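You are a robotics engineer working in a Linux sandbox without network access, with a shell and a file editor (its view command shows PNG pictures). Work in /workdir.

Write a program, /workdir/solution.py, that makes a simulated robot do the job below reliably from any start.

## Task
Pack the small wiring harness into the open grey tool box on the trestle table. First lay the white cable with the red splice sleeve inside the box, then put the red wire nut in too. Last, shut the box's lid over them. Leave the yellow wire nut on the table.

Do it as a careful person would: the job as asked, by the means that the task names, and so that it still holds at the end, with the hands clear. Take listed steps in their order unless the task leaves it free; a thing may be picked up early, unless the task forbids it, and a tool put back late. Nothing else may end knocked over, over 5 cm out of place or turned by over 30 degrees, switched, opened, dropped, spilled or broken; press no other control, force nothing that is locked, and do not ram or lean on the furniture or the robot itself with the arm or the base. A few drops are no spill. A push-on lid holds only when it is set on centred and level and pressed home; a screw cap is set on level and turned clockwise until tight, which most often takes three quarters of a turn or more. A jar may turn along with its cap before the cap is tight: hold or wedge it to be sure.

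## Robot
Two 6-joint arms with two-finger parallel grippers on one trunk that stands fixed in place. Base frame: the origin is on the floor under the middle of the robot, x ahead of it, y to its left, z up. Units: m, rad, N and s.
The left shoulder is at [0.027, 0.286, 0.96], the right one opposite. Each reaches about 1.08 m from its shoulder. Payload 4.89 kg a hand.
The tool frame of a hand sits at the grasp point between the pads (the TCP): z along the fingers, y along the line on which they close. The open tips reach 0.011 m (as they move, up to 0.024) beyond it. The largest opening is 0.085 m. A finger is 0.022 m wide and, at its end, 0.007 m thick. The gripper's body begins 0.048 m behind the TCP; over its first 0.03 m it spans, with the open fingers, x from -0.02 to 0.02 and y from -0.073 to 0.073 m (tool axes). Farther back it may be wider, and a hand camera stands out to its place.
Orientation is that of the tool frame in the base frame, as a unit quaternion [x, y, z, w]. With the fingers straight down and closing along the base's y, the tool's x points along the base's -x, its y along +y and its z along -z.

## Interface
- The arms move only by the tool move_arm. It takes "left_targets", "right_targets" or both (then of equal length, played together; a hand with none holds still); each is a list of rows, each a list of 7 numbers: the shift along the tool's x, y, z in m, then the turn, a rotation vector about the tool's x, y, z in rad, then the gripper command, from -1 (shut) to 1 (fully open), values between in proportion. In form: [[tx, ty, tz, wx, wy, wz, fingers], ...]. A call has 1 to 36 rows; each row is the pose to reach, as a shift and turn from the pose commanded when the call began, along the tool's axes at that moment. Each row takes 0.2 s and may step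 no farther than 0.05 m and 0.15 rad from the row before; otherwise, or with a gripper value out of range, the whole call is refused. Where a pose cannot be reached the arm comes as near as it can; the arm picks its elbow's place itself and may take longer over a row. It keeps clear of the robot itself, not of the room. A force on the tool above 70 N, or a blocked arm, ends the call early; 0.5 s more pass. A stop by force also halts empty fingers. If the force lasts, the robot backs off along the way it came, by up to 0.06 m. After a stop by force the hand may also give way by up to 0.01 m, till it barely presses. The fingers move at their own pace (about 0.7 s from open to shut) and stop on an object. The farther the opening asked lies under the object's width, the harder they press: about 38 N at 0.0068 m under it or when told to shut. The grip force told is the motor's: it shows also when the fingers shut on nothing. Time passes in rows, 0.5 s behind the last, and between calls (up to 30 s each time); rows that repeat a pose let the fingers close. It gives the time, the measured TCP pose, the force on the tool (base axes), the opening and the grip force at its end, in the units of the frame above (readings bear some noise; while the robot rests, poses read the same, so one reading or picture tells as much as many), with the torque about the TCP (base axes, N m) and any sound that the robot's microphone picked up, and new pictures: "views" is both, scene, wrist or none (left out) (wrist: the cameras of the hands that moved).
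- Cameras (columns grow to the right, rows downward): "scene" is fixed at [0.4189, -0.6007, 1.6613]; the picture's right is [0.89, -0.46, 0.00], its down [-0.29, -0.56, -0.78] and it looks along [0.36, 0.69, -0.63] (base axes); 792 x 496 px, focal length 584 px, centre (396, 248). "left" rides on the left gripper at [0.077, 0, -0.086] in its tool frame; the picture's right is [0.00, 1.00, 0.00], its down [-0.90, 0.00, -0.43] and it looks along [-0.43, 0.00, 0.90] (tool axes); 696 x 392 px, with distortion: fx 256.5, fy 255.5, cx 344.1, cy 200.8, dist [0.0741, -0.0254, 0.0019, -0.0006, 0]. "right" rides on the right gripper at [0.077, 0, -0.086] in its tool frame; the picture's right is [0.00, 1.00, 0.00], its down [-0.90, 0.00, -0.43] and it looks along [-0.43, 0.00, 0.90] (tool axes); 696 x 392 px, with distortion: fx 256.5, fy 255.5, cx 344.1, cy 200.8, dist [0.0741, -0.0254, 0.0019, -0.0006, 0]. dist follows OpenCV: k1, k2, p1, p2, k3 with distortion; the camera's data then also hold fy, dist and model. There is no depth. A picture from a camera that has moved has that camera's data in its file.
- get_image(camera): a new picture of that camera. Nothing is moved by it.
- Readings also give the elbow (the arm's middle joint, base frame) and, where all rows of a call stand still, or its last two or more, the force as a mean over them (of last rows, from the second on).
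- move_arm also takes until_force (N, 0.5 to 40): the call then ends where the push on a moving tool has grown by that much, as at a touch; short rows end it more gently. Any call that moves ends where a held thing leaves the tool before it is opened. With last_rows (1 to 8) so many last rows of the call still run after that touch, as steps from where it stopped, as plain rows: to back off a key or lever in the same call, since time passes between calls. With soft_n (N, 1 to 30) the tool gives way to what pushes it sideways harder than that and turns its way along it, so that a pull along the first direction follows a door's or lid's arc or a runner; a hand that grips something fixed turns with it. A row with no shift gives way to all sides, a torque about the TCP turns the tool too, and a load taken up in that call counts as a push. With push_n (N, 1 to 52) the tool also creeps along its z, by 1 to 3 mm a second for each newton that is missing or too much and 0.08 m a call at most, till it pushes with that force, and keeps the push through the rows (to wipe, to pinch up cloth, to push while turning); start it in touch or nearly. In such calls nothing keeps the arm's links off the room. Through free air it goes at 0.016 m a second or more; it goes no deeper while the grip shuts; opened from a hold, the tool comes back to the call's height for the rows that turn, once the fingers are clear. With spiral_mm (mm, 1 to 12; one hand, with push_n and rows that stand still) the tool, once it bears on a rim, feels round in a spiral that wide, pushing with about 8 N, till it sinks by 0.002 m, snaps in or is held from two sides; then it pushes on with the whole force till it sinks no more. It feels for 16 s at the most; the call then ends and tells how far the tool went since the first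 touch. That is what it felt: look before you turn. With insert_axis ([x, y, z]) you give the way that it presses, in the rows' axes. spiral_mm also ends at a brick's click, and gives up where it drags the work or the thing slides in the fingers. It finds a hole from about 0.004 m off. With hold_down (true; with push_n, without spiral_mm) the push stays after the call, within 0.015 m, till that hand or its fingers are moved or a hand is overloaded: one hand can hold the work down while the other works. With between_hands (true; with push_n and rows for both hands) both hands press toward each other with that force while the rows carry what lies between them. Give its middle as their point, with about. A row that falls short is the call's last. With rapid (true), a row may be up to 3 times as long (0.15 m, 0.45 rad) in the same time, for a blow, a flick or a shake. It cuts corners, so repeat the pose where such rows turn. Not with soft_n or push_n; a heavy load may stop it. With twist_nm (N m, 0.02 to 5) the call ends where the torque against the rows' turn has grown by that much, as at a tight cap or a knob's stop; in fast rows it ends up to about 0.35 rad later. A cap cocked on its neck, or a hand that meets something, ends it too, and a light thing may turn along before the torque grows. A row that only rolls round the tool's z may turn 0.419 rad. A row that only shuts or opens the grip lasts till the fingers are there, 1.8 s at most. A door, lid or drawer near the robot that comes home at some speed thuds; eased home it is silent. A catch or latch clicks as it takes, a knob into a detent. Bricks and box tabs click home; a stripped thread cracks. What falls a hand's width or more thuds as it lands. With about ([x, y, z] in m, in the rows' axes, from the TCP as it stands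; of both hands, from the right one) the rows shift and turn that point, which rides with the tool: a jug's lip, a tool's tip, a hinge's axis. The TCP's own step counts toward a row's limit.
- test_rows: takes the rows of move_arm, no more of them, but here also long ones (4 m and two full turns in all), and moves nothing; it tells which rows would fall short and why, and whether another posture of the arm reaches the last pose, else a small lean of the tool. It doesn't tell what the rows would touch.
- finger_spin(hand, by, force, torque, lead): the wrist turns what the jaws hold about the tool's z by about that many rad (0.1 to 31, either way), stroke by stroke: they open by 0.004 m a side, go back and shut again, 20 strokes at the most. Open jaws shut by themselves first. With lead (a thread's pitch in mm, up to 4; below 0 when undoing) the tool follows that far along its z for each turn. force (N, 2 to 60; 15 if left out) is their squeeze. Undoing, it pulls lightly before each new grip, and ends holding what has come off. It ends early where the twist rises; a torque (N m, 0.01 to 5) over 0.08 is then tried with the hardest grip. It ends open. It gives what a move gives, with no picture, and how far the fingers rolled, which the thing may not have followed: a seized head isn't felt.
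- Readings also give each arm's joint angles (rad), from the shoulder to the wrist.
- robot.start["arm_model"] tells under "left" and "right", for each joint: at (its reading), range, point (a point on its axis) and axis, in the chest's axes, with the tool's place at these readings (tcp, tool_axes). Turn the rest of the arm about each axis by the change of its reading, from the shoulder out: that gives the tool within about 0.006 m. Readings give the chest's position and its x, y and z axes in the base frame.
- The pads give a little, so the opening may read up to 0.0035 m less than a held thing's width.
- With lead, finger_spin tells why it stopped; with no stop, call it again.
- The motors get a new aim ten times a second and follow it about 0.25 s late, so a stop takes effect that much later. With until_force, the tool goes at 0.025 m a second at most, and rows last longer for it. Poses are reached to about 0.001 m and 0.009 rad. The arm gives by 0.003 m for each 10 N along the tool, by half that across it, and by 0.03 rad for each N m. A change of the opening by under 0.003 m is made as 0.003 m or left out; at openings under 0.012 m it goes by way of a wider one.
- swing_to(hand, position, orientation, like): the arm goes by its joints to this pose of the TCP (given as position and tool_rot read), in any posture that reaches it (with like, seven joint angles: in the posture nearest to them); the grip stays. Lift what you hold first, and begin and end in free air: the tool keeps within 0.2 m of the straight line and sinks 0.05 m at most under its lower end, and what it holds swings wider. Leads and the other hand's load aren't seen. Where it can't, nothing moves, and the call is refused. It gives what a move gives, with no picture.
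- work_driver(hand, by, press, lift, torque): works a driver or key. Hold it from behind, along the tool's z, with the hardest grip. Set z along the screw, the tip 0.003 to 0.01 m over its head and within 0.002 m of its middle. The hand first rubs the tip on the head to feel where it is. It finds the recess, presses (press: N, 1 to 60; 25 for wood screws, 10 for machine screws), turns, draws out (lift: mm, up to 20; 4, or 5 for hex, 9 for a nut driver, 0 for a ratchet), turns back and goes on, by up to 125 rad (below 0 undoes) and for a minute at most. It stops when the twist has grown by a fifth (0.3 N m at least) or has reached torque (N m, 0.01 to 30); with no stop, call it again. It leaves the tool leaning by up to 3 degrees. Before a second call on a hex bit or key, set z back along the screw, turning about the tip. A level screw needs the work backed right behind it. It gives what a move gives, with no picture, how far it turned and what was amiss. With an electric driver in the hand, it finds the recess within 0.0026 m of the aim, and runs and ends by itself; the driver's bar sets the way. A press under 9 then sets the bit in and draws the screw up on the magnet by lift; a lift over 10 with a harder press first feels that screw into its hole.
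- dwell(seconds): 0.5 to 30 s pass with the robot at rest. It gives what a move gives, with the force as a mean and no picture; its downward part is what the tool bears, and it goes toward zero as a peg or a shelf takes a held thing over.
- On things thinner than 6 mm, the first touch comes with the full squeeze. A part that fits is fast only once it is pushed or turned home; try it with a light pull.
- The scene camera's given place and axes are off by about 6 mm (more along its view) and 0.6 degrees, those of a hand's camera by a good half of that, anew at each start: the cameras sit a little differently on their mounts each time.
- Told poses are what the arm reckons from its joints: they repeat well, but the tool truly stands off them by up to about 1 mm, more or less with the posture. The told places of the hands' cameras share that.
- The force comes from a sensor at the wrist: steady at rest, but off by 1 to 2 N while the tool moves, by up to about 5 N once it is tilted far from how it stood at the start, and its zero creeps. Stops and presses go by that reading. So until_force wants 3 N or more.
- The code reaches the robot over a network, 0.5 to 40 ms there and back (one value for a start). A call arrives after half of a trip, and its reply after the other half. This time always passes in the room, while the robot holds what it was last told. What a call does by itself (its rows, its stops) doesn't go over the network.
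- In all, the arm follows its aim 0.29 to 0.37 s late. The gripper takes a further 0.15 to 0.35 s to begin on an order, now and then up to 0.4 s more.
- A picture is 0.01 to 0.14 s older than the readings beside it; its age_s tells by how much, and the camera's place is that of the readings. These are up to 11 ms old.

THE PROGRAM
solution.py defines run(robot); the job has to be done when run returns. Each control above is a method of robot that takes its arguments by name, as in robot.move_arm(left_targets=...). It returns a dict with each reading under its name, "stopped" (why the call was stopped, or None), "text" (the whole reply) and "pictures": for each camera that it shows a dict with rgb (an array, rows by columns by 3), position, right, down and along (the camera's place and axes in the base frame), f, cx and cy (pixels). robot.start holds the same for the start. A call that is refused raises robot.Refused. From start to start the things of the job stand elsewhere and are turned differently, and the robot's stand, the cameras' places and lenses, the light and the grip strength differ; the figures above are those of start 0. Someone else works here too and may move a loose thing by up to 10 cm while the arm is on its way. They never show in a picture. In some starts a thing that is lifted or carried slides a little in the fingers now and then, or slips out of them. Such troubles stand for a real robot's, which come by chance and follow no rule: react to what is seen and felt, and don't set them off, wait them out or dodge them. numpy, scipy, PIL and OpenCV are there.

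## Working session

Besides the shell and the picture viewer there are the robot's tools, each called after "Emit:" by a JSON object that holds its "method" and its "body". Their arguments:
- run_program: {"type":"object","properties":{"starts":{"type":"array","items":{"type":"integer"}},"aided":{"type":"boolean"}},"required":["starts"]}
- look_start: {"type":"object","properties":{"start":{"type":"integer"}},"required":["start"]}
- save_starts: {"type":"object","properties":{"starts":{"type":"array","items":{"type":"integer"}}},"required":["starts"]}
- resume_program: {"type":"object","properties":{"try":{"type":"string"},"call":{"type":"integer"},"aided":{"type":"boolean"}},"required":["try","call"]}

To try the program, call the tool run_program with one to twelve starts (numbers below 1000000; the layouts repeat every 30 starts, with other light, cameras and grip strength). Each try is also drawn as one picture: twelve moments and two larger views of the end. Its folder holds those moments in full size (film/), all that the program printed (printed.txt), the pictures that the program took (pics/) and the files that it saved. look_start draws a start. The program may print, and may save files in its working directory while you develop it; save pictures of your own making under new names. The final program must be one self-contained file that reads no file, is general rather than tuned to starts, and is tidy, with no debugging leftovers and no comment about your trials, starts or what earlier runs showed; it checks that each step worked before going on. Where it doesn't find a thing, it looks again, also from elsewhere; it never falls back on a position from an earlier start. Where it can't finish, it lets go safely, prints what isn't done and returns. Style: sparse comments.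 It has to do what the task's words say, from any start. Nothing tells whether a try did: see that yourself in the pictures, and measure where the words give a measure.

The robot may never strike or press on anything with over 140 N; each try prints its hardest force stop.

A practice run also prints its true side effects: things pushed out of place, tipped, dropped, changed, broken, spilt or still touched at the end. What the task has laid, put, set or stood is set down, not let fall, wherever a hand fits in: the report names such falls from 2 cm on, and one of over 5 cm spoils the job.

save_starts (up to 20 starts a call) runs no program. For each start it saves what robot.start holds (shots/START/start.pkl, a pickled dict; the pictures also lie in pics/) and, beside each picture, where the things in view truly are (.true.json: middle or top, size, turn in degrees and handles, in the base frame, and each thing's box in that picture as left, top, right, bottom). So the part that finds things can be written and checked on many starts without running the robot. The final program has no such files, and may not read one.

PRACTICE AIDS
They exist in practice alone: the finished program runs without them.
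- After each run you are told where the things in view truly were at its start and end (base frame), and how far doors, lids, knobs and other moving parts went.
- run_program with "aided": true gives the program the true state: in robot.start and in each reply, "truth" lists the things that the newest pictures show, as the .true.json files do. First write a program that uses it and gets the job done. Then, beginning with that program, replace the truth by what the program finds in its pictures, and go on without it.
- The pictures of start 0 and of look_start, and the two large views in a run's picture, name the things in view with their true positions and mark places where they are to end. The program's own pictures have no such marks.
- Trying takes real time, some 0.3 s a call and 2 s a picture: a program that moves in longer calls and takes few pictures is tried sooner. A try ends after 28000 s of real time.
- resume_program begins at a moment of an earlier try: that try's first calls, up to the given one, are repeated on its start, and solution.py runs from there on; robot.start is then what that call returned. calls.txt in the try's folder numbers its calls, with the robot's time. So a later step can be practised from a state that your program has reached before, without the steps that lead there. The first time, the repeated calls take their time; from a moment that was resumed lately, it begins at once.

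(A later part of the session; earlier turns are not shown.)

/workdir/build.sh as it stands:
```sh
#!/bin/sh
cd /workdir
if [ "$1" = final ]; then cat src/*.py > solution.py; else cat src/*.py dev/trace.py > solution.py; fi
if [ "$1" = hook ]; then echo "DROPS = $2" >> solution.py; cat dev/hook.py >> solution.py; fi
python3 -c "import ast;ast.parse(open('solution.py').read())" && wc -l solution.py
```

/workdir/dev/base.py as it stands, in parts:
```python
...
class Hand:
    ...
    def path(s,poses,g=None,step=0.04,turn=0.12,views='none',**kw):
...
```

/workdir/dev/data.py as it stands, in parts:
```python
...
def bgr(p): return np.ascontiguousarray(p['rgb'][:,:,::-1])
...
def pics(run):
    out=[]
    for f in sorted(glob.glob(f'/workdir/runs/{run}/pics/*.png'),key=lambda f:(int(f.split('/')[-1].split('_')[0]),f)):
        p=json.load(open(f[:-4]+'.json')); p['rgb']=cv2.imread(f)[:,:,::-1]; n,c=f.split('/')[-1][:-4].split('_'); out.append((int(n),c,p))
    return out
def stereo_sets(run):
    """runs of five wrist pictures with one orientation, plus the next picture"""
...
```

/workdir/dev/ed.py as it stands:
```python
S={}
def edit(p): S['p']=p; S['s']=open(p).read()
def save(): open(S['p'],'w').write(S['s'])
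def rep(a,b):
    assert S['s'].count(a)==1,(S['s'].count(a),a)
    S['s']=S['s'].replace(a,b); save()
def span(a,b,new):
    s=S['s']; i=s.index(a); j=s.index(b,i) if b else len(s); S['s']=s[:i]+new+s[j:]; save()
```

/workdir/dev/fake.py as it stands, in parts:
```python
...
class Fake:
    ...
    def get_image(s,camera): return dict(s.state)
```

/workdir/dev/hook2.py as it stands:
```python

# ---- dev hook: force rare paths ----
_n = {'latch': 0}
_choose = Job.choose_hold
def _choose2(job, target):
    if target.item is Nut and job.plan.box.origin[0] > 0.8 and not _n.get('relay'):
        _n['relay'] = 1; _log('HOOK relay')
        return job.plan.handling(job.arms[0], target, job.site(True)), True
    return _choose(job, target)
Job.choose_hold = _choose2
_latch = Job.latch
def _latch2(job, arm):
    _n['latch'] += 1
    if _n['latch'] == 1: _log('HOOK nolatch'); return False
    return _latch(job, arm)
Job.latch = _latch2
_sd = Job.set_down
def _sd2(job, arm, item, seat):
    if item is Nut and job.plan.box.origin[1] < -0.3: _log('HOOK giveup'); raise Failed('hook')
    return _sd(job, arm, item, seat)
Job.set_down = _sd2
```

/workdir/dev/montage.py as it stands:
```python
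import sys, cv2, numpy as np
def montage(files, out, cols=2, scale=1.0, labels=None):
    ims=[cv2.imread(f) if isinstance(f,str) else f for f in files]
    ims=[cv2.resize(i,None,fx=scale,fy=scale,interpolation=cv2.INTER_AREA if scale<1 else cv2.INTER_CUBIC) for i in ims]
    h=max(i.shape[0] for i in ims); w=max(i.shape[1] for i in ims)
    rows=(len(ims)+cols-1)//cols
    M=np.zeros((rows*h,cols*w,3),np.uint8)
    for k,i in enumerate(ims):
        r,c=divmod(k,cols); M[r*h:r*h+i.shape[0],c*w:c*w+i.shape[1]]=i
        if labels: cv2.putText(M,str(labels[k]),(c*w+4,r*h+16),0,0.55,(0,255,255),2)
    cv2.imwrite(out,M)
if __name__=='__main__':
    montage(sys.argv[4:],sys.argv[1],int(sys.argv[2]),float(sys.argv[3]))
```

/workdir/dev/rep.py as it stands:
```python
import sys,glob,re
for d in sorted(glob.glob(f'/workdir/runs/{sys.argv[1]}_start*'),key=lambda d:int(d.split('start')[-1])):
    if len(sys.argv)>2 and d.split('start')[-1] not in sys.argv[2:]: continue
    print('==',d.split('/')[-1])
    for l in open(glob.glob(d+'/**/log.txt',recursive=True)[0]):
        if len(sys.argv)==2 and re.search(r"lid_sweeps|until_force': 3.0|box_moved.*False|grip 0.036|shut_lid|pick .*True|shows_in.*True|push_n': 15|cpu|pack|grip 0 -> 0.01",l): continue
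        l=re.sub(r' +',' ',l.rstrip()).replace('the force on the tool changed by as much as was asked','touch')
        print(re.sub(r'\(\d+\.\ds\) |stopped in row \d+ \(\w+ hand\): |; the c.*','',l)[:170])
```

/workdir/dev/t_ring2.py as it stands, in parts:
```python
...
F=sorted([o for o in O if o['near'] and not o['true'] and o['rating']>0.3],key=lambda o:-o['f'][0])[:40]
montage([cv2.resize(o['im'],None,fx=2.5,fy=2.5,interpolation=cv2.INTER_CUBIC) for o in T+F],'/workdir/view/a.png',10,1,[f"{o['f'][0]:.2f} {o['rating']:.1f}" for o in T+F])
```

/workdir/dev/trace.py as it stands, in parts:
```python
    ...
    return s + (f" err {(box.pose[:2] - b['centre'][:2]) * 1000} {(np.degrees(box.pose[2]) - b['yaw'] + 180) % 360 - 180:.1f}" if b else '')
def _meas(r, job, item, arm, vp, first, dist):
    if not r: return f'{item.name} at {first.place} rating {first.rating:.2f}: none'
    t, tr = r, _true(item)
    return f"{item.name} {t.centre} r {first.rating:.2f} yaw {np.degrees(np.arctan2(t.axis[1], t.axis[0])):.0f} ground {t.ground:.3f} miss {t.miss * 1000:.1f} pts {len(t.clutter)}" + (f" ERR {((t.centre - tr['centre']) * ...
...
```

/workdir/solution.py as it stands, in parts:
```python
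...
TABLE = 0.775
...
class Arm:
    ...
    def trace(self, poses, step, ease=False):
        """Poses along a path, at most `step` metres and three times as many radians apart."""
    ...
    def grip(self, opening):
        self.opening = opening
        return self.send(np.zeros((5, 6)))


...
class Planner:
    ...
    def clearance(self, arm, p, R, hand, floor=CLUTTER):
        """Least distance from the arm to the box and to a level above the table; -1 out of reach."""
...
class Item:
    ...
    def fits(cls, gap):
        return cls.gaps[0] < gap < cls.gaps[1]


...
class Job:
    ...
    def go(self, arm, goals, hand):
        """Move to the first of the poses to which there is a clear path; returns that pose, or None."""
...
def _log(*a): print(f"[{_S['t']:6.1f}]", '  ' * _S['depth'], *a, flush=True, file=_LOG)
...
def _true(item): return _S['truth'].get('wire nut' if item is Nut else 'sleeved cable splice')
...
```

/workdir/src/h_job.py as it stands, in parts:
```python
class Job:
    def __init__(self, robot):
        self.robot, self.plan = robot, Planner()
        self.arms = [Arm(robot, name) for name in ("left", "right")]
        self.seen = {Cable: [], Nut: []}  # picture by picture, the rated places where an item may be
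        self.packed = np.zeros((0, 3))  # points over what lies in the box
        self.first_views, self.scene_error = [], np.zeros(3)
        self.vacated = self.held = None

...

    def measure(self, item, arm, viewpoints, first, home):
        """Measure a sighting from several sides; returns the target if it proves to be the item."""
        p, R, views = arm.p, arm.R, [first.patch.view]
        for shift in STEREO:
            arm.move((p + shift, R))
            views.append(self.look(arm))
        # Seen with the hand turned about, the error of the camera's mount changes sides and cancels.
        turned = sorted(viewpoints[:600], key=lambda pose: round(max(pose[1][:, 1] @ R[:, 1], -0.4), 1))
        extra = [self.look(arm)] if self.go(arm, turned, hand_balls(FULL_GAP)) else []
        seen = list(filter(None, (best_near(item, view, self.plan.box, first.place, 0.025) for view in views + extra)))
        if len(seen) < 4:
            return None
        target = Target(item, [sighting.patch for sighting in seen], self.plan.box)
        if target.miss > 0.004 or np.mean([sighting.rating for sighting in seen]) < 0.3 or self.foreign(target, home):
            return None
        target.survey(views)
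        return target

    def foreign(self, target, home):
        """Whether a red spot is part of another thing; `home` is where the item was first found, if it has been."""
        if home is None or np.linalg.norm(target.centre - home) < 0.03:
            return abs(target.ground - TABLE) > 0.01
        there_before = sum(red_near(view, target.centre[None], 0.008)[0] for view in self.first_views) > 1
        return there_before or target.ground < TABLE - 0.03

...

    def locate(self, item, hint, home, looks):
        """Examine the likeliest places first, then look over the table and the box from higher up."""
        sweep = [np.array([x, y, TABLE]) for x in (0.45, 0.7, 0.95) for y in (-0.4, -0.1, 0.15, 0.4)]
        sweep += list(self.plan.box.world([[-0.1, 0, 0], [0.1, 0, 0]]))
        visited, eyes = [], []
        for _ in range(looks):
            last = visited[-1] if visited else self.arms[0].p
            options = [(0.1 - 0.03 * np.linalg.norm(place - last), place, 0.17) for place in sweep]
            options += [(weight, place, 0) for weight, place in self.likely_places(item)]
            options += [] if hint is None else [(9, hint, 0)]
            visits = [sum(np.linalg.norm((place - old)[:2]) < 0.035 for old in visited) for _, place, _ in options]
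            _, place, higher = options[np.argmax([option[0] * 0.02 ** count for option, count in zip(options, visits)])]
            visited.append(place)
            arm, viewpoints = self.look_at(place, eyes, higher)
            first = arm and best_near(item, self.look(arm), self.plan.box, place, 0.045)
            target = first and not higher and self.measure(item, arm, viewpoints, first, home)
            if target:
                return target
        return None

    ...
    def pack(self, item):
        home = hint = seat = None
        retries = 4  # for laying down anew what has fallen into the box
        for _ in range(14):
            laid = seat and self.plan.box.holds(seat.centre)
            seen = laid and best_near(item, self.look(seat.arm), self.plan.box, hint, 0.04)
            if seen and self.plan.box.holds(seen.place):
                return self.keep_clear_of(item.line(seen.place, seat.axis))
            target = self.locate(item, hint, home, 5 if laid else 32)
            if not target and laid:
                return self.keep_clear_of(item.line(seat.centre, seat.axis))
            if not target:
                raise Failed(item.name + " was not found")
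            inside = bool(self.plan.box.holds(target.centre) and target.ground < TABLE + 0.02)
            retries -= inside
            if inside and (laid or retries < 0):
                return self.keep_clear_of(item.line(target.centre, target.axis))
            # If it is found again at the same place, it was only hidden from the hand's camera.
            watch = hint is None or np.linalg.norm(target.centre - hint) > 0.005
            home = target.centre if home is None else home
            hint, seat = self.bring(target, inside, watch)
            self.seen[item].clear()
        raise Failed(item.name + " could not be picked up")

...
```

```bash
cd /workdir && python3 dev/brief.py 025 | cut -c1-260; python3 dev/rep.py 025 189 | grep box_ ; python3 dev/rep.py 025 210 | grep -E "measure" | tail -3; python3 - <<'E'
import sys; sys.path.insert(0,'dev')
from ed import *
edit('src/h_job.py')
rep('''        self.packed = np.zeros((0, 3))  # points over what lies in the box
''','''        self.homes = {}  # where each item was first found
        self.packed = np.zeros((0, 3))  # points over what lies in the box
''')
rep("def measure(self, item, arm, viewpoints, first, home):","def measure(self, item, arm, viewpoints, first):")
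rep("self.foreign(target, home):\n","self.foreign(target):\n")
span("    def foreign(self, target, home):","        there_before =",'''    def foreign(self, target):
        """Whether a red spot is part of another thing."""
        at_home = any(np.linalg.norm(target.centre - home) < 0.035 for home in self.homes.values())
        if at_home or target.item not in self.homes:
            return abs(target.ground - TABLE) > 0.01
''')
rep("def locate(self, item, hint, home, looks):","def locate(self, item, hint, looks):")
rep("self.measure(item, arm, viewpoints, first, home)","self.measure(item, arm, viewpoints, first)")
rep("home = hint = seat = None","hint = seat = None")
rep("self.locate(item, hint, home, 5","self.locate(item, hint, 5")
rep("            home = target.centre if home is None else home\n","            self.homes.setdefault(item, target.centre)\n")
edit('dev/trace.py')
rep("def _meas(r, job, item, arm, vp, first, dist):","def _meas(r, job, item, arm, vp, first):")
E
./build.sh; cat dev/hook2.py >> solution.py
```

```text
025_start189 box[-1, -5] L C l11 g12 set | L N l19 g16 set | HOOK nolatch click shut 
025_start192 box[-1, 1] L C l2 g12 set | L N l10 g16 set | HOOK nolatch press+ click shut 
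025_start201 box[2, -1] L C l- r2 g12 set | L N HOOK relay l13 g16 set L m-none L m-none H H H H H H H H L L H H H H H H L L L L L L m-none L L L L L m-none L L L Not done: put the red wire nut in, shut the lid (the red wire nut was not found)
025_start204 box[2, 5] L C l4 g12 set | L N l20 GONE@131 L L N l20 g15 HOOK giveup Not done: put the red wire nut in, shut the lid (hook)
025_start210 box[4, 0] L C l- r2 g12 set | L N HOOK relay l8 g16 set L m-none L m-none L L H H L H H H H L H H H H H L H H L H L m-none L L L L L L L L L m-none Not done: put the red wire nut in, shut the lid (the red wire nut was not found)
[ 74.0] box_moved False [ 0.7073 -0.1448] 91.7 err [-0.7459 -4.8455] 0.7
[ 134.9] box_moved False [ 0.7073 -0.1448] 91.7 err [-0.7459 -4.8455] 0.7
[ 162.7] box_moved False [ 0.7073 -0.1448] 91.7 err [-0.7459 -4.8455] 0.7
[ 192.9] box_moved False [ 0.7073 -0.1448] 91.7 err [-0.7459 -4.8455] -0.3
[ 205.1] measure the red wire nut at [0.3904 0.1199 0.782 ] rating 1.00: none
[ 314.7] measure the red wire nut at [ 1.0831 -0.1258 0.786 ] rating 0.28: none
[ 386.0] measure the red wire nut at [0.3958 0.1181 0.782 ] rating 1.00: none
1318 solution.py
```

Emit:
{"method": "run_program", "body": {"starts": [210,201], "aided": true}}

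```text
start 210: the program ran to its end; ended at 326 s after 114 calls; force stops 0; side effects: none; picture: runs/026_start210/film.png
truly, at the start (base frame, m): sleeved cable splice middle [0.391, 0.118, 0.78], turned 92.0 degrees; tool box middle [0.889, -0.047, 0.836], turned 4.0 degrees; wire nut middle [0.671, 0.273, 0.788], turned 99.0 degrees; tool box lid middle [0.876, 0.127, 0.992], turned to 105.0 degrees (shut 0.0, open 105.0)
truly, at the end (base frame, m): tool box middle [0.889, -0.047, 0.836], turned 4.0 degrees; tool box lid middle [0.889, -0.048, 0.942], turned to -0.0 degrees (shut 0.0, open 105.0); mesh tape roll middle [0.34, 0.48, 0.851], turned 90.0 degrees
truly, parts that move: tool box lid turns from 0 (shut) to 105 (open) degrees: 105 at the start, -0 to 105 on the way, -0 at the end; screw gun chuck turns from 0 (shut) to 360 (open) degrees: -0 at the start, -0 to -0 on the way, -0 at the end; second cleat screw slides from 0 (shut) to 10 (open) mm: 0 at the start, 0 to 0 on the way, 0 at the end; first cleat screw slides from 0 (shut) to 10 (open) mm: 0 at the start, 0 to 0 on the way, 0 at the end; third cleat screw slides from 0 (shut) to 16 (open) mm: -0 at the start, -0 to -0 on the way, -0 at the end; screw gun trigger slides from 0 (shut) to 8 (open) mm: -0 at the start, -0 to -0 on the way, -0 at the end; table charger switch turns from 0 (shut) to 52 (open) degrees: -0 at the start, -0 to -0 on the way, -0 at the end; pack five release button turns from 0 (shut) to 12 (open) degrees: -0 at the start, -0 to -0 on the way, -0 at the end

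start 201: the program ran to its end; ended at 313 s after 113 calls; force stops 0; side effects: none; picture: runs/026_start201/film.png
truly, at the start (base frame, m): sleeved cable splice middle [0.452, -0.062, 0.78], turned -50.0 degrees; tool box middle [0.861, -0.032, 0.836], turned 5.0 degrees; wire nut middle [0.501, 0.143, 0.788], turned 64.0 degrees; tool box lid middle [0.845, 0.142, 0.992], turned to 105.0 degrees (shut 0.0, open 105.0)
truly, at the end (base frame, m): tool box middle [0.861, -0.032, 0.836], turned 5.0 degrees; tool box lid middle [0.861, -0.033, 0.942], turned to -0.0 degrees (shut 0.0, open 105.0); mesh tape roll middle [0.34, 0.48, 0.851], turned 90.0 degrees
truly, parts that move: tool box lid turns from 0 (shut) to 105 (open) degrees: 105 at the start, -0 to 105 on the way, -0 at the end; screw gun chuck turns from 0 (shut) to 360 (open) degrees: -0 at the start, -0 to -0 on the way, -0 at the end; second cleat screw slides from 0 (shut) to 10 (open) mm: 0 at the start, 0 to 0 on the way, 0 at the end; first cleat screw slides from 0 (shut) to 10 (open) mm: 0 at the start, 0 to 0 on the way, 0 at the end; third cleat screw slides from 0 (shut) to 16 (open) mm: -0 at the start, -0 to -0 on the way, -0 at the end; screw gun direction switch slides from 0 (shut) to 8 (open) mm: 0 at the start, 0 to 0 on the way, 0 at the end; screw gun trigger slides from 0 (shut) to 8 (open) mm: -0 at the start, -0 to -0 on the way, -0 at the end; table charger switch turns from 0 (shut) to 52 (open) degrees: -0 at the start, -0 to -0 on the way, -0 at the end
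```

```bash
cd /workdir && python3 dev/brief.py 026 | cut -c1-260; cat > dev/hook3.py <<'E'

# ---- dev hook: drop the nut somewhere along the carry ----
_rng = np.random.default_rng()
_left = [2]
_place = Job.place
def _drop(job, target, hold, relay):
    arm, item, box = hold.arm, target.item, job.plan.box
    if item is Nut and _left[0]:
        _left[0] -= 1
        for _ in range(20):
            u = _rng.uniform(-0.3, 0.9).clip(0, 1) if hasattr(_rng.uniform(), 'clip') else max(_rng.uniform(-0.3, 0.9), 0)
            goal = (arm.p + u * (np.r_[box.origin[:2], arm.p[2]] - arm.p), arm.R)
            if job.plan.clearance(arm, *goal, hold.hand) > 0.0 and job.go(arm, [goal], hold.hand): break
            if not item.fits(arm.gap): break
        at = arm.p.round(2)
        arm.grip(0.03); arm.grip(0); job.held = None
        job.robot.get_image(camera='scene'); job.robot.get_image(camera=arm.name)
        t = _true(item)
        _log(f"HOOK{at[:2]}->{np.round(t['centre'], 3)}")
        return None
    return _place(job, target, hold, relay)
Job.place = _drop
E
./build.sh; cat dev/hook3.py >> solution.py
```

```text
026_start201 box[2, -1] L C l- r2 g12 set | L N HOOK relay l16 g15 set L N l- r4 g16 set | HOOK nolatch STOP ow 5: joint 3 at its end (1 is at the shoulder); short by 0.006 m and 0.0 rad)'] click shut 
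026_start210 box[3, 0] L C l- r2 g12 set | L N HOOK relay l9 g16 set L N l- r8 g15 set | HOOK nolatch click shut 
1318 solution.py
```

Emit:
{"method": "run_program", "body": {"starts": [187,195,196,199,202,208], "aided": true}}

```text
start 187: the program ran to its end; ended at 741 s after 344 calls; force stops 0; side effects: screw gun way was changed; table wirenut1 was dropped, not set down; wire nut was let fall 17 cm into its place; picture: runs/027_start187/film.png
truly, at the start (base frame, m): sleeved cable splice middle [0.686, 0.339, 0.78], turned 125.0 degrees; tool box middle [0.69, -0.15, 0.836], turned -90.0 degrees; wire nut middle [0.977, 0.232, 0.788], turned 70.0 degrees; tool box lid middle [0.865, -0.15, 0.992], turned to 105.0 degrees (shut 0.0, open 105.0)
truly, at the end (base frame, m): sleeved cable splice middle [0.688, -0.098, 0.784], turned 90.0 degrees; tool box middle [0.69, -0.15, 0.837], turned -90.0 degrees; wire nut middle [0.968, 0.407, 0.788], turned -48.0 degrees; tool box lid middle [0.865, -0.15, 0.992], turned to 105.0 degrees (shut 0.0, open 105.0)
truly, parts that move: tool box lid turns from 0 (shut) to 105 (open) degrees: 105 at the start, 105 to 105 on the way, 105 at the end; screw gun chuck turns from 0 (shut) to 360 (open) degrees: -0 at the start, -0 to -0 on the way, 0 at the end; screw gun direction switch slides from 0 (shut) to 8 (open) mm: 0 at the start, 0 to 4 on the way, 4 at the end; third cleat screw slides from 0 (shut) to 16 (open) mm: -0 at the start, -0 to -0 on the way, -0 at the end; screw gun trigger slides from 0 (shut) to 8 (open) mm: -0 at the start, -0 to -0 on the way, -0 at the end; second cleat screw slides from 0 (shut) to 10 (open) mm: 0 at the start, 0 to 0 on the way, 0 at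 the end; pack five release button turns from 0 (shut) to 12 (open) degrees: -0 at the start, -0 to -0 on the way, -0 at the end; first cleat screw slides from 0 (shut) to 10 (open) mm: 0 at the start, 0 to 0 on the way, 0 at the end
Not done: put the red wire nut in, shut the lid (the red wire nut could not be picked up)

start 195: the program ran to its end; ended at 353 s after 151 calls; force stops 0; side effects: none; picture: runs/027_start195/film.png
truly, at the start (base frame, m): sleeved cable splice middle [0.754, 0.307, 0.78], turned -92.0 degrees; tool box middle [0.74, -0.2, 0.836], turned -90.0 degrees; wire nut middle [1.008, 0.127, 0.788], turned 148.0 degrees; tool box lid middle [0.915, -0.2, 0.992], turned to 105.0 degrees (shut 0.0, open 105.0)
truly, at the end (base frame, m): sleeved cable splice middle [0.743, -0.128, 0.784], turned -121.0 degrees; tool box middle [0.739, -0.2, 0.836], turned -90.0 degrees; wire nut middle [0.76, -0.251, 0.786], turned -32.0 degrees; tool box lid middle [0.738, -0.2, 0.942], turned to -0.0 degrees (shut 0.0, open 105.0)
truly, parts that move: tool box lid turns from 0 (shut) to 105 (open) degrees: 105 at the start, -0 to 105 on the way, -0 at the end; screw gun chuck turns from 0 (shut) to 360 (open) degrees: -0 at the start, -0 to -0 on the way, -0 at the end; third cleat screw slides from 0 (shut) to 16 (open) mm: -0 at the start, -0 to -0 on the way, -0 at the end; first cleat screw slides from 0 (shut) to 10 (open) mm: 0 at the start, 0 to 0 on the way, 0 at the end; second cleat screw slides from 0 (shut) to 10 (open) mm: 0 at the start, 0 to 0 on the way, 0 at the end; pack six release button turns from 0 (shut) to 12 (open) degrees: -0 at the start, -0 to -0 on the way, -0 at the end; table charger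 switch turns from 0 (shut) to 52 (open) degrees: -0 at the start, -0 to -0 on the way, -0 at the end; screw gun direction switch slides from 0 (shut) to 8 (open) mm: 0 at the start, 0 to 0 on the way, 0 at the end

start 196: the program ran to its end; ended at 414 s after 174 calls; force stops 0; side effects: none; picture: runs/027_start196/film.png
truly, at the start (base frame, m): sleeved cable splice middle [0.679, 0.226, 0.78], turned 143.0 degrees; tool box middle [0.69, -0.1, 0.836], turned -90.0 degrees; wire nut middle [0.952, 0.205, 0.788], turned -23.0 degrees; tool box lid middle [0.865, -0.1, 0.992], turned to 105.0 degrees (shut 0.0, open 105.0)
truly, at the end (base frame, m): sleeved cable splice middle [0.691, -0.05, 0.784], turned 109.0 degrees; tool box middle [0.689, -0.1, 0.836], turned -90.0 degrees; wire nut middle [0.689, -0.176, 0.786], turned -94.0 degrees; tool box lid middle [0.688, -0.1, 0.942], turned to -0.0 degrees (shut 0.0, open 105.0)
truly, parts that move: tool box lid turns from 0 (shut) to 105 (open) degrees: 105 at the start, -0 to 105 on the way, -0 at the end; screw gun chuck turns from 0 (shut) to 360 (open) degrees: -0 at the start, -0 to -0 on the way, -0 at the end; screw gun direction switch slides from 0 (shut) to 8 (open) mm: 0 at the start, 0 to 0 on the way, 0 at the end; screw gun trigger slides from 0 (shut) to 8 (open) mm: -0 at the start, -0 to -0 on the way, -0 at the end; pack five release button turns from 0 (shut) to 12 (open) degrees: -0 at the start, -0 to -0 on the way, -0 at the end; third cleat screw slides from 0 (shut) to 16 (open) mm: -0 at the start, -0 to -0 on the way, -0 at the end; second cleat screw slides from 0 (shut) to 10 (open) mm: 0 at the start, 0 to 0 on the way, 0 at the end; first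 cleat screw slides from 0 (shut) to 10 (open) mm: 0 at the start, 0 to 0 on the way, 0 at the end

start 199: the program ran to its end; ended at 423 s after 222 calls; force stops 0; side effects: table wirenut1 was dropped, not set down; wire nut was let fall 16 cm into its place; picture: runs/027_start199/film.png
truly, at the start (base frame, m): sleeved cable splice middle [0.63, 0.319, 0.78], turned 30.0 degrees; tool box middle [0.686, -0.113, 0.836], turned 86.0 degrees; wire nut middle [0.823, 0.208, 0.788], turned -100.0 degrees; tool box lid middle [0.512, -0.101, 0.992], turned to 105.0 degrees (shut 0.0, open 105.0)
truly, at the end (base frame, m): sleeved cable splice middle [0.674, -0.04, 0.784], turned 56.0 degrees; tool box middle [0.686, -0.113, 0.836], turned 86.0 degrees; wire nut middle [0.813, -0.009, 0.782], turned 133.0 degrees; tool box lid middle [0.512, -0.101, 0.992], turned to 105.0 degrees (shut 0.0, open 105.0)
truly, parts that move: tool box lid turns from 0 (shut) to 105 (open) degrees: 105 at the start, 105 to 105 on the way, 105 at the end; screw gun chuck turns from 0 (shut) to 360 (open) degrees: -0 at the start, -0 to -0 on the way, -0 at the end; screw gun direction switch slides from 0 (shut) to 8 (open) mm: 0 at the start, 0 to 0 on the way, 0 at the end; screw gun trigger slides from 0 (shut) to 8 (open) mm: -0 at the start, -0 to -0 on the way, -0 at the end; third cleat screw slides from 0 (shut) to 16 (open) mm: -0 at the start, -0 to -0 on the way, -0 at the end; pack five release button turns from 0 (shut) to 12 (open) degrees: -0 at the start, -0 to -0 on the way, -0 at the end; table charger switch turns from 0 (shut) to 52 (open) degrees: -0 at the start, -0 to -0 on the way, -0 at the end; second cleat screw slides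 from 0 (shut) to 10 (open) mm: 0 at the start, 0 to 0 on the way, 0 at the end
Not done: put the red wire nut in, shut the lid (the red wire nut could not be picked up)

start 202: the program ran to its end; ended at 443 s after 236 calls; force stops 0; side effects: table wirenut1 was dropped, not set down; wire nut was let fall 17 cm into its place; picture: runs/027_start202/film.png
truly, at the start (base frame, m): sleeved cable splice middle [0.641, 0.314, 0.78], turned -156.0 degrees; tool box middle [0.69, -0.15, 0.836], turned -90.0 degrees; wire nut middle [0.964, 0.166, 0.788], turned 84.0 degrees; tool box lid middle [0.865, -0.15, 0.992], turned to 105.0 degrees (shut 0.0, open 105.0)
truly, at the end (base frame, m): sleeved cable splice middle [0.688, -0.1, 0.784], turned 120.0 degrees; tool box middle [0.69, -0.15, 0.837], turned -90.0 degrees; wire nut middle [1.09, 0.129, 0.782], turned 56.0 degrees; tool box lid middle [0.865, -0.15, 0.992], turned to 105.0 degrees (shut 0.0, open 105.0)
truly, parts that move: tool box lid turns from 0 (shut) to 105 (open) degrees: 105 at the start, 105 to 105 on the way, 105 at the end; screw gun chuck turns from 0 (shut) to 360 (open) degrees: -0 at the start, -0 to -0 on the way, -0 at the end; screw gun direction switch slides from 0 (shut) to 8 (open) mm: 0 at the start, 0 to 0 on the way, 0 at the end; screw gun trigger slides from 0 (shut) to 8 (open) mm: -0 at the start, -0 to -0 on the way, -0 at the end; third cleat screw slides from 0 (shut) to 16 (open) mm: -0 at the start, -0 to -0 on the way, -0 at the end; pack five release button turns from 0 (shut) to 12 (open) degrees: -0 at the start, -0 to -0 on the way, -0 at the end; second cleat screw slides from 0 (shut) to 10 (open) mm: 0 at the start,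 0 to 0 on the way, 0 at the end; first cleat screw slides from 0 (shut) to 10 (open) mm: 0 at the start, 0 to 0 on the way, 0 at the end
Not done: put the red wire nut in, shut the lid (the red wire nut could not be picked up)

start 208: the program ran to its end; ended at 411 s after 181 calls; force stops 0; side effects: screw gun was pushed out of place; screw gun chuck was changed; picture: runs/027_start208/film.png
truly, at the start (base frame, m): sleeved cable splice middle [0.723, 0.295, 0.78], turned 169.0 degrees; tool box middle [0.674, -0.117, 0.836], turned 89.0 degrees; wire nut middle [0.945, 0.13, 0.788], turned -49.0 degrees; tool box lid middle [0.499, -0.114, 0.992], turned to 105.0 degrees (shut 0.0, open 105.0)
truly, at the end (base frame, m): sleeved cable splice middle [0.657, -0.041, 0.784], turned 119.0 degrees; tool box middle [0.67, -0.117, 0.836], turned 89.0 degrees; wire nut middle [0.644, -0.145, 0.786], turned -107.0 degrees; tool box lid middle [0.671, -0.117, 0.942], turned to -0.0 degrees (shut 0.0, open 105.0)
truly, parts that move: tool box lid turns from 0 (shut) to 105 (open) degrees: 105 at the start, -0 to 105 on the way, -0 at the end; screw gun chuck turns from 0 (shut) to 360 (open) degrees: -0 at the start, -32.1 to 3.2 on the way, -32.1 at the end; screw gun direction switch slides from 0 (shut) to 8 (open) mm: 0 at the start, 0 to 0 on the way, 0 at the end; screw gun trigger slides from 0 (shut) to 8 (open) mm: -0 at the start, -0 to -0 on the way, -0 at the end; third cleat screw slides from 0 (shut) to 16 (open) mm: -0 at the start, -0 to -0 on the way, -0 at the end; second cleat screw slides from 0 (shut) to 10 (open) mm: 0 at the start, 0 to 0 on the way, 0 at the end; first cleat screw slides from 0 (shut)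 to 10 (open) mm: 0 at the start, 0 to 0 on the way, 0 at the end; pack five release button turns from 0 (shut) to 12 (open) degrees: -0 at the start, -0 to -0 on the way, -0 at the end
```

```bash
cd /workdir && python3 dev/brief.py 027; python3 dev/rep.py 027 208 | cut -c1-190 | sed -n '12,70p'
```

```text
027_start187 box[-3, 2] L C l2 g12 set | L N l10 g23 thud g0 HOOK[0.94 0.23]->[0.968 0.407 0.788] L L H L N0.812 l- r- l- r- norake L N0.819 l55 r- TOUCH4@218 L m-none L L L L L N0.828 l66 r- SLIP@313z0.85 g0 L N0.814 l- r- l- r- norake L m-none L L H H H H H H H H H H L L H H H H L L l L L N0.819 l80 r- norake TOUCH4@512 L N0.812 l- r- l- r- norake L N0.812 l- r- l- r- norake L N0.813 l- r- l- r- norake L N0.813 l83 r- norake TOUCH6@626 L N0.810 l- r- l- r- norake L N0.813 l- r- l- r- norake L N0.813 l104 r- norake TOUCH6@713 L N0.811 l- r- l- r- norake Not done: put the red wire nut in, shut the lid (the red wire nut could not be picked up)
027_start195 box[4, -2] L C l2 g12 set | L N l17 GONE@129 L N l18 g16 thud g0 HOOK[0.92 0.11]->[0.911 0.072 0.782] L L N l15 g29 thud g0 HOOK[0.88 0.09]->[0.759 0.038 0.782] L L N l16 g30 set | click shut 
027_start196 box[0, -2] L C l1 g12 set | L N l19 g16 thud g0 HOOK[ 0.73 -0.05]->[0.9 0.205 0.788] L L N0.779 l21 RAKE L L N0.779 l12 g17 thud g0 HOOK[0.69 0. ]->[ 0.761 -0.019 0.786] L L N0.779 l33 r33 RAKE L L N0.779 l16 g27 set | click shut 
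027_start199 box[0, -3] L C l12 g12 set | L N l18 g16 thud g0 HOOK[0.78 0.11]->[ 0.813 -0.009 0.782] L L N l- r- l- r- norake L N l- r- l- r- norake L N l- r- l- r- norake L N l- r- l- r- norake L N l- r- l- r- norake L N l- r- l- r- norake L N l- r- l- r- norake L N l- r- l- r- norake L N l- r- l- r- norake L N l- r- l- r- norake L N l- r- l- r- norake L N l- r- l- r- norake L N l- r- l- r- norake Not done: put the red wire nut in, shut the lid (the red wire nut could not be picked up)
027_start202 box[-1, 1] L C l2 g12 set | L N l11 g23 thud g0 HOOK[0.94 0.18]->[0.9 0.155 0.788] L L N l- r- l- r- norake L N l- r- l- r- norake L N l- r- l- r- norake L N l- r- l- r- norake L N l- r- l- r- norake L N l- r- l- r- norake L N l- r- l- r- norake L N l- r- l- r- norake L N l- r- l- r- norake L N l- r- l- r- norake L N l- r- l- r- norake L N l- r- l- r- norake L N l- r- l- r- norake Not done: put the red wire nut in, shut the lid (the red wire nut could not be picked up)
027_start208 box[2, 1] L C l12 g12 set | L N l28 r- g2 L N l60 r- g24 SLIP@185z0.97 nogo g0 HOOK[ 0.74 -0.05]->[1.021 0.289 0.782] L L H H L H L N l28 r- g29 thud g0 HOOK[0.75 0. ]->[0.654 0.029 0.786] L L N0.779 l29 r- TOUCH6@290 TOUCH8@292 RAKE L N0.779 l23 norake g27 set | click shut 
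[ 93.3] set_down True local [0.0737 0.0106 0.0351] z [-0.22 0.08 -0.97] y [ 0.87 0.47 -0.16] cost 10.3
[ 93.3] pack the cable [0.0769 0.0184 0.026 ]
[ 98.5] look_at [0.9468 0.1246 0.782 ] 0 left 646
[ 113.6] measure the red wire nut [0.9468 0.1317 0.7812] r 1.00 yaw 132 ground 0.775 miss 0.4 pts 4845 ERR [ 1.8 1.7 -6.8]
[ 113.6] handling left [0.9479 0.132 0.8015] z [ 0.17 0.03 -0.98] y [ 0.2 -0.98 0. ] cost 28.1
[ 113.6] handling right none
[ 130.7] shows_in True
[ 135.7] shows_in True
[ 138.1] grip 0 -> 0.0022 [0.9477 0.1314 0.8016]
[ 140.3] grip 0.036 -> 0.036 [0.9477 0.1314 0.8016]
[ 143.4] pick False left gap 0.036
[ 145.7] look_at [0.9468 0.1317 0.7812] 0 left 658
[ 160.2] measure the red wire nut [0.9363 0.1284 0.7822] r 1.00 yaw -167 ground 0.775 miss 0.8 pts 4062 ERR [ 5.3 1.4 -5.8]
[ 160.2] handling left [0.933 0.1285 0.804 ] z [ 0.17 -0.01 -0.98] y [-0.98 0.04 -0.17] cost 60.8
[ 160.2] handling right none
[ 172.5] shows_in True
[ 177.2] shows_in True
[ 179.6] grip 0 -> 0.0241 [0.9329 0.1293 0.8048]
[ 182.7] pick True left gap 0.0072
[ 185.9] . left {} [ 0.736 -0.0528 0.9746] F [-0.2 0.2 0.1] gap 0.0 the held thing left the tool
[ 185.9] go FAILED left 1 [ 0.736 -0.0528 0.9746] [ 0.7301 -0.0576 0.9717]
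[ 187.9] grip 0.03 -> 0.0299 [ 0.736 -0.0529 0.9746]
[ 190.0] grip 0 -> 0.0 [ 0.7359 -0.0529 0.9746]
[ 190.0] HOOK[ 0.74 -0.05]->[1.021 0.289 0.782]
[ 192.4] look_at [ 0.7359 -0.0529 0.775 ] 0 left 911
[ 194.6] look_at [ 0.7359 -0.0529 0.775 ] 0 left 911
[ 197.1] look_at [ 0.7 -0.1 0.775] 0.17 left 747
[ 199.7] look_at [ 0.6786 -0.0157 0.775 ] 0.17 left 1147
[ 203.0] look_at [ 0.9159 -0.0429 0.782 ] 0 left 457
[ 205.9] look_at [ 0.95 -0.1 0.775] 0.17 left 343
[ 209.8] look_at [1.0251 0.2903 0.782 ] 0 left 348
[ 222.4] measure the red wire nut [1.0219 0.2928 0.7812] r 1.00 yaw 84 ground 0.775 miss 0.5 pts 3798 ERR [ 0.9 3.8 -0.8]
[ 222.4] handling left [1.0195 0.2945 0.8023] z [ 0.28 -0.2 -0.94] y [0.58 0.81 0. ] cost 28.7
[ 222.4] handling right none
[ 233.6] shows_in True
[ 238.6] shows_in True
[ 240.8] grip 0 -> 0.0292 [1.0197 0.2944 0.8029]
[ 244.0] pick True left gap 0.0292
[ 250.2] !! heard: thud
[ 250.2] grip 0.03 -> 0.0299 [0.752 0.0027 0.9738]
[ 252.3] grip 0 -> 0.0 [0.752 0.0027 0.9738]
[ 252.3] HOOK[0.75 0. ]->[0.654 0.029 0.786]
[ 256.9] look_at [0.752 0.0027 0.775 ] 0 left 965
[ 260.3] look_at [0.6588 0.0327 0.786 ] 0 left 647
[ 272.3] measure the red wire nut [0.6566 0.031 0.7853] r 1.00 yaw -171 ground 0.779 miss 0.6 pts 2142 ERR [ 2.6 2. -0.7]
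[ 272.3] handling left [0.6585 0.0288 0.8063] z [-0.22 0.27 -0.94] y [-0.78 -0.63 0. ] cost 29.2
[ 272.3] handling right none
[ 272.3] rakes left 1 [0.6528 0.0339 0.806 ] [0.694 0.0039 0.806 ] z [-0.21 0.15 -0.97] y [-0.78 0.57 0.26]
[ 290.5] . left {'until_force': 6.0} [0.6521 0.0345 0.8142] F [-0.2 0.3 1.3] gap 0.0 touch; the []
[ 292.6] . left {'until_force': 8.0} [0.6643 0.0253 0.8144] F [-0.1 0. 0.7] gap 0.0 touch
[ 295.7] rake True
[ 298.1] look_at [0.6566 0.031 0.7853] 0 left 674
[ 310.2] measure the red wire nut [0.6697 0.0201 0.7855] r 1.00 yaw -176 ground 0.779 miss 0.3 pts 1764 ERR [ 3.7 2.1 -0.5]
[ 310.2] handling left [0.6707 0.0173 0.8063] z [-0.11 0.32 -0.94] y [-0.95 -0.32 0. ] cost 23.1
[ 310.2] rakes left 0
[ 310.2] rakes right 0
[ 310.2] rake False
[ 327.7] shows_in True
[ 332.7] shows_in True
```

```bash
cd /workdir && cat > dev/show.py <<'E'
from data import *
run=sys.argv[1]; P={n:p for n,c,p in pics(run)}
if len(sys.argv)==2: print([(n,c[0]) for n,c,p in pics(run)]); print([S[0][0] for S in stereo_sets(run)]); sys.exit()
ims=[]
for k in map(int,sys.argv[2:]):
    im=cv2.resize(bgr(P[k]),(696,392)); im=cv2.convertScaleAbs(im,alpha=min(2.5,120/np.median(im))); cv2.putText(im,str(k),(5,20),0,0.7,(0,255,0),2); ims.append(im)
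if len(ims)%2: ims.append(0*im)
cv2.imwrite('/workdir/view/a.png',np.vstack([np.hstack(ims[i:i+2]) for i in range(0,len(ims),2)]))
E
python3 dev/show.py 027_start208
```

```text
[(0, 'l'), (0, 'r'), (0, 's'), (2, 'l'), (5, 'r'), (8, 'l'), (11, 'r'), (12, 's'), (16, 'l'), (18, 'l'), (21, 'l'), (23, 'l'), (25, 'l'), (28, 'l'), (33, 'l'), (36, 'l'), (42, 'l'), (43, 's'), (50, 'l'), (53, 'l'), (55, 'l'), (57, 'l'), (60, 'l'), (62, 'l'), (65, 'l'), (69, 'l'), (73, 'l'), (79, 'l'), (81, 'l'), (84, 'l'), (86, 'l'), (88, 'l'), (91, 'l'), (95, 'l'), (98, 'l'), (105, 's'), (106, 'l'), (108, 'l'), (110, 'l'), (112, 'l'), (114, 'l'), (117, 'l'), (119, 'l'), (121, 'l'), (123, 'l'), (125, 'l'), (128, 'l'), (130, 'l'), (132, 'l'), (136, 'l'), (139, 'l'), (146, 's'), (147, 'l'), (149, 'l'), (151, 'l'), (153, 'l'), (155, 'l'), (157, 'l'), (160, 'l'), (162, 'l'), (171, 'l'), (173, 'l'), (176, 'l'), (178, 'l'), (180, 'l'), (182, 'l'), (186, 'l'), (189, 'l'), (194, 'l'), (195, 's'), (200, 'l'), (204, 'r'), (205, 's')]
[16, 53, 79, 121, 151, 171]
```

```bash
cd /workdir && python3 dev/show.py 027_start208 53 65 69 73 79 91 95 98
```

```text
(no output)
```

View /workdir/view/a.png

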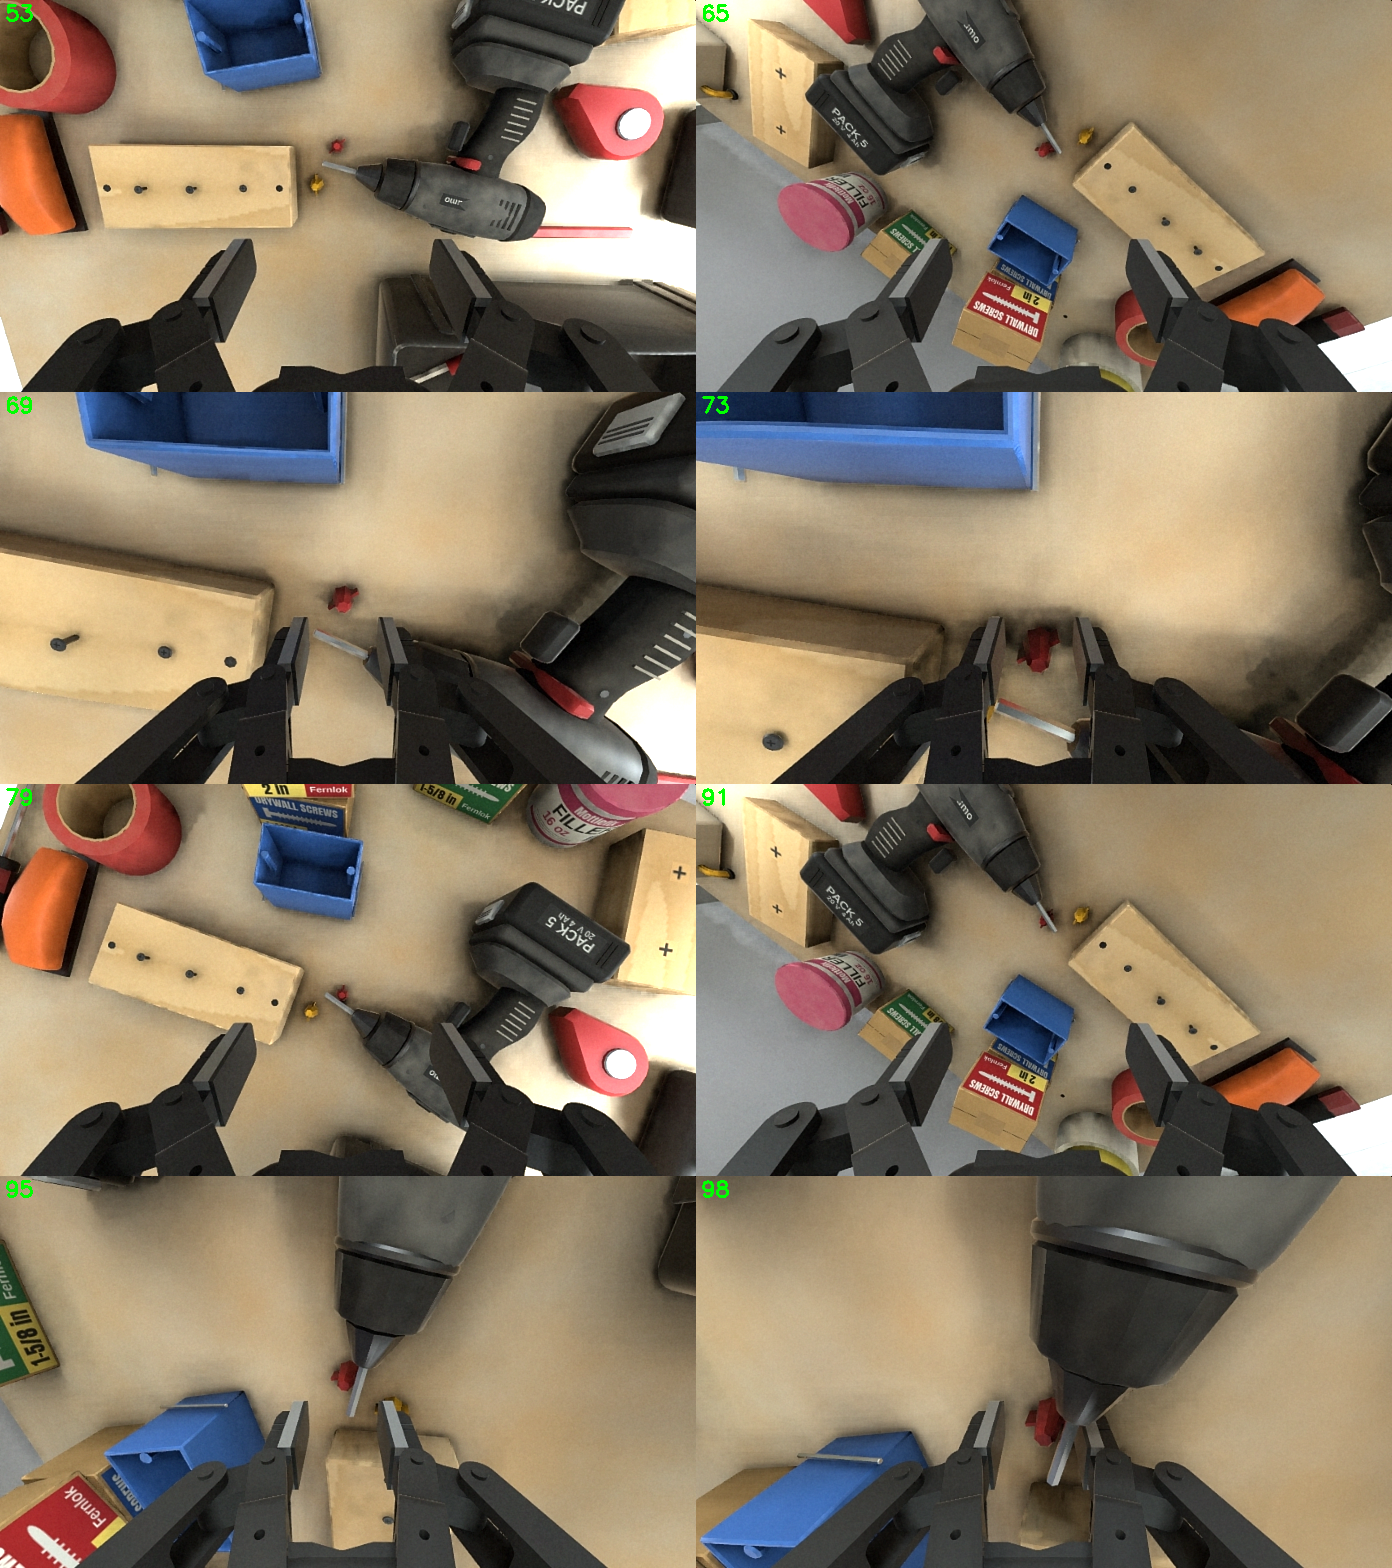

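```bash
cd /workdir && python3 - <<'E'
import glob,re,numpy as np
R=[]
for f in sorted(glob.glob('runs/0[012]*/log.txt')):
    if f<'runs/012': continue
    for l in open(f):
        m=re.search(r'measure.*?(cable|nut) \[(.*?)\].*ground (\S+) miss (\S+).*ERR \[(.*?)\]',l)
        if m:
            e=np.array(m.group(5).split(),float)
            if np.abs(e).max()<10: R.append((m.group(1),f.split('/')[1],np.hypot(*e[:2]),e,float(m.group(4))))
for k,sel in (('cable',lambda r:r[0]=='cable'),('standing',lambda r:r[0]=='nut' and r[3][2]<-3.5),('lying',lambda r:r[0]=='nut' and r[3][2]>=-3.5)):
    d=np.array([r[2] for r in R if sel(r)]); print(k,len(d),np.percentile(d,[50,75,90,95,100]).round(1), 'mean',np.mean([r[3] for r in R if sel(r)],0).round(1))
    print('   ',[(r[1][:3]+r[1][9:],round(r[2],1)) for r in R if sel(r) and r[2]>2.0])
E
python3 dev/rep.py 027 208 | grep measure | head -1 | cut -c1-200; for s in 187 199 202; do python3 dev/show.py 027_start$s | tail -1; done; python3 dev/rep.py 027 199 202 187| grep measure | cut -c1-200 | awk 'NR<=4 || (NR>=16 && NR<=19) || (NR>=31 && NR<=36)'
```

```text
cable 177 [0.8 1.3 2.  2.3 3.2] mean [0.1 0.6 2.5]
    [('013125', np.float64(2.2)), ('016161', np.float64(2.2)), ('017153', np.float64(2.4)), ('018153', np.float64(2.1)), ('018153', np.float64(2.5)), ('018153', np.float64(2.7)), ('018153', np.float64(3.0)), ('018153', np.float64(2.7)), ('018153', np.float64(2.3)), ('018153', np.float64(3.2)), ('018157', np.float64(2.8)), ('018157', np.float64(2.0)), ('018157', np.float64(2.0)), ('018157', np.float64(2.1)), ('018157', np.float64(2.4)), ('018157', np.float64(2.3)), ('018157', np.float64(2.1)), ('018164', np.float64(2.3)), ('023182', np.float64(2.0))]
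standing 89 [0.9 1.2 1.5 1.9 5.5] mean [ 0.1  0.1 -6. ]
    [('023182', np.float64(2.6)), ('027208', np.float64(2.5)), ('027208', np.float64(5.5))]
lying 72 [2.2 3.3 5.4 5.6 8.6] mean [ 0.5 -0.1  0.3]
    [('017157', np.float64(2.8)), ('017157', np.float64(3.3)), ('017157', np.float64(3.1)), ('017157', np.float64(3.2)), ('017157', np.float64(3.0)), ('017157', np.float64(2.8)), ('017171', np.float64(2.5)), ('017171', np.float64(2.4)), ('019153', np.float64(2.1)), ('019153', np.float64(2.1)), ('019153', np.float64(2.2)), ('021180', np.float64(2.4)), ('021180', np.float64(2.3)), ('021180', np.float64(8.6)), ('021180', np.float64(2.3)), ('021180', np.float64(2.3)), ('021180', np.float64(3.3)), ('021180', np.float64(2.1)), ('027196', np.float64(2.8)), ('027196', np.float64(2.1)), ('027196', np.float64(2.7)), ('027199', np.float64(2.1)), ('027199', np.float64(2.2)), ('027199', np.float64(2.2)), ('027199', np.float64(2.1)), ('027199', np.float64(2.3)), ('027199', np.float64(2.0)), ('027199', np.float64(2.2)), ('027199', np.float64(2.1)), ('027199', np.float64(2.2)), ('027199', np.float64(2.1)), ('027202', np.float64(5.5)), ('027202', np.float64(3.5)), ('027202', np.float64(5.5)), ('027202', np.float64(3.3)), ('027202', np.float64(5.5)), ('027202', np.float64(3.4)), ('027202', np.float64(5.9)), ('027202', np.float64(3.3)), ('027202', np.float64(5.7)), ('027202', np.float64(3.4)), ('027202', np.float64(6.0)), ('027202', np.float64(3.4)), ('027202', np.float64(5.5)), ('027208', np.float64(3.9)), ('027208', np.float64(3.3)), ('027208', np.float64(4.3))]
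[ 51.5] measure the cable [0.724 0.2966 0.7816] r 1.00 yaw 169 ground 0.775 miss 0.6 pts 708 ERR [1. 1.6 1.6]
[16, 52, 90, 106, 129, 157, 181, 196, 261, 279, 292, 305, 318, 335, 347, 360, 377]
[16, 52, 84, 98, 112, 126, 140, 153, 167, 180, 193, 206, 219, 232, 245]
[16, 53, 87, 102, 117, 131, 146, 160, 175, 189, 203, 217, 231, 245, 259]
[ 51.0] measure the cable [0.6854 0.339 0.7822] r 1.00 yaw 124 ground 0.775 miss 0.9 pts 108 ERR [-0.6 0. 2.2]
[ 112.0] measure the red wire nut [0.9776 0.2316 0.7816] r 1.00 yaw 72 ground 0.775 miss 0.5 pts 4887 ERR [ 0.6 -0.4 -6.4]
[ 168.3] measure the red wire nut [ 0.9272 -0.0029 0.8188] r 0.81 yaw 80 ground 0.812 miss 1.1 pts 5778 ERR [ -40.8 -409.9 30.8]
[ 196.4] measure the red wire nut [ 0.9272 -0.0004 0.826 ] r 0.89 yaw 125 ground 0.819 miss 0.8 pts 2715 ERR [ -40.8 -407.4 38. ]
[ 693.8] measure the red wire nut [ 0.9274 -0.0051 0.82 ] r 0.37 yaw 80 ground 0.813 miss 1.5 pts 5370 ERR [ -40.6 -412.1 32. ]
[ 733.3] measure the red wire nut [ 0.9269 -0.0046 0.8183] r 0.67 yaw 83 ground 0.811 miss 1.4 pts 6189 ERR [ -41.1 -411.6 30.3]
[ 51.0] measure the cable [0.6299 0.3194 0.7831] r 1.00 yaw -150 ground 0.775 miss 0.8 pts 87 ERR [-0.1 0.4 3.1]
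[ 109.3] measure the red wire nut [0.8225 0.2084 0.7826] r 1.00 yaw 84 ground 0.775 miss 0.6 pts 1548 ERR [-0.5 0.4 -5.4]
[ 391.5] measure the red wire nut [ 0.811 -0.0099 0.7825] r 1.00 yaw 54 ground 0.775 miss 0.3 pts 5214 ERR [-2. -0.9 0.5]
[ 411.6] measure the red wire nut [ 0.811 -0.0097 0.7822] r 1.00 yaw 50 ground 0.775 miss 0.4 pts 4872 ERR [-2. -0.7 0.2]
[ 51.8] measure the cable [0.6416 0.3143 0.7815] r 1.00 yaw -157 ground 0.775 miss 0.6 pts 249 ERR [0.6 0.3 1.5]
[ 121.1] measure the red wire nut [0.965 0.167 0.781] r 1.00 yaw 83 ground 0.775 miss 0.4 pts 6201 ERR [ 1. 1. -7.]
[ 174.3] measure the red wire nut [1.0954 0.1278 0.782 ] r 1.00 yaw 150 ground 0.775 miss 0.3 pts 9576 ERR [ 5.4 -1.2 -0. ]
[ 196.0] measure the red wire nut [1.0934 0.1297 0.7817] r 0.74 yaw 139 ground 0.775 miss 1.3 pts 7602 ERR [ 3.4 0.7 -0.3]
```

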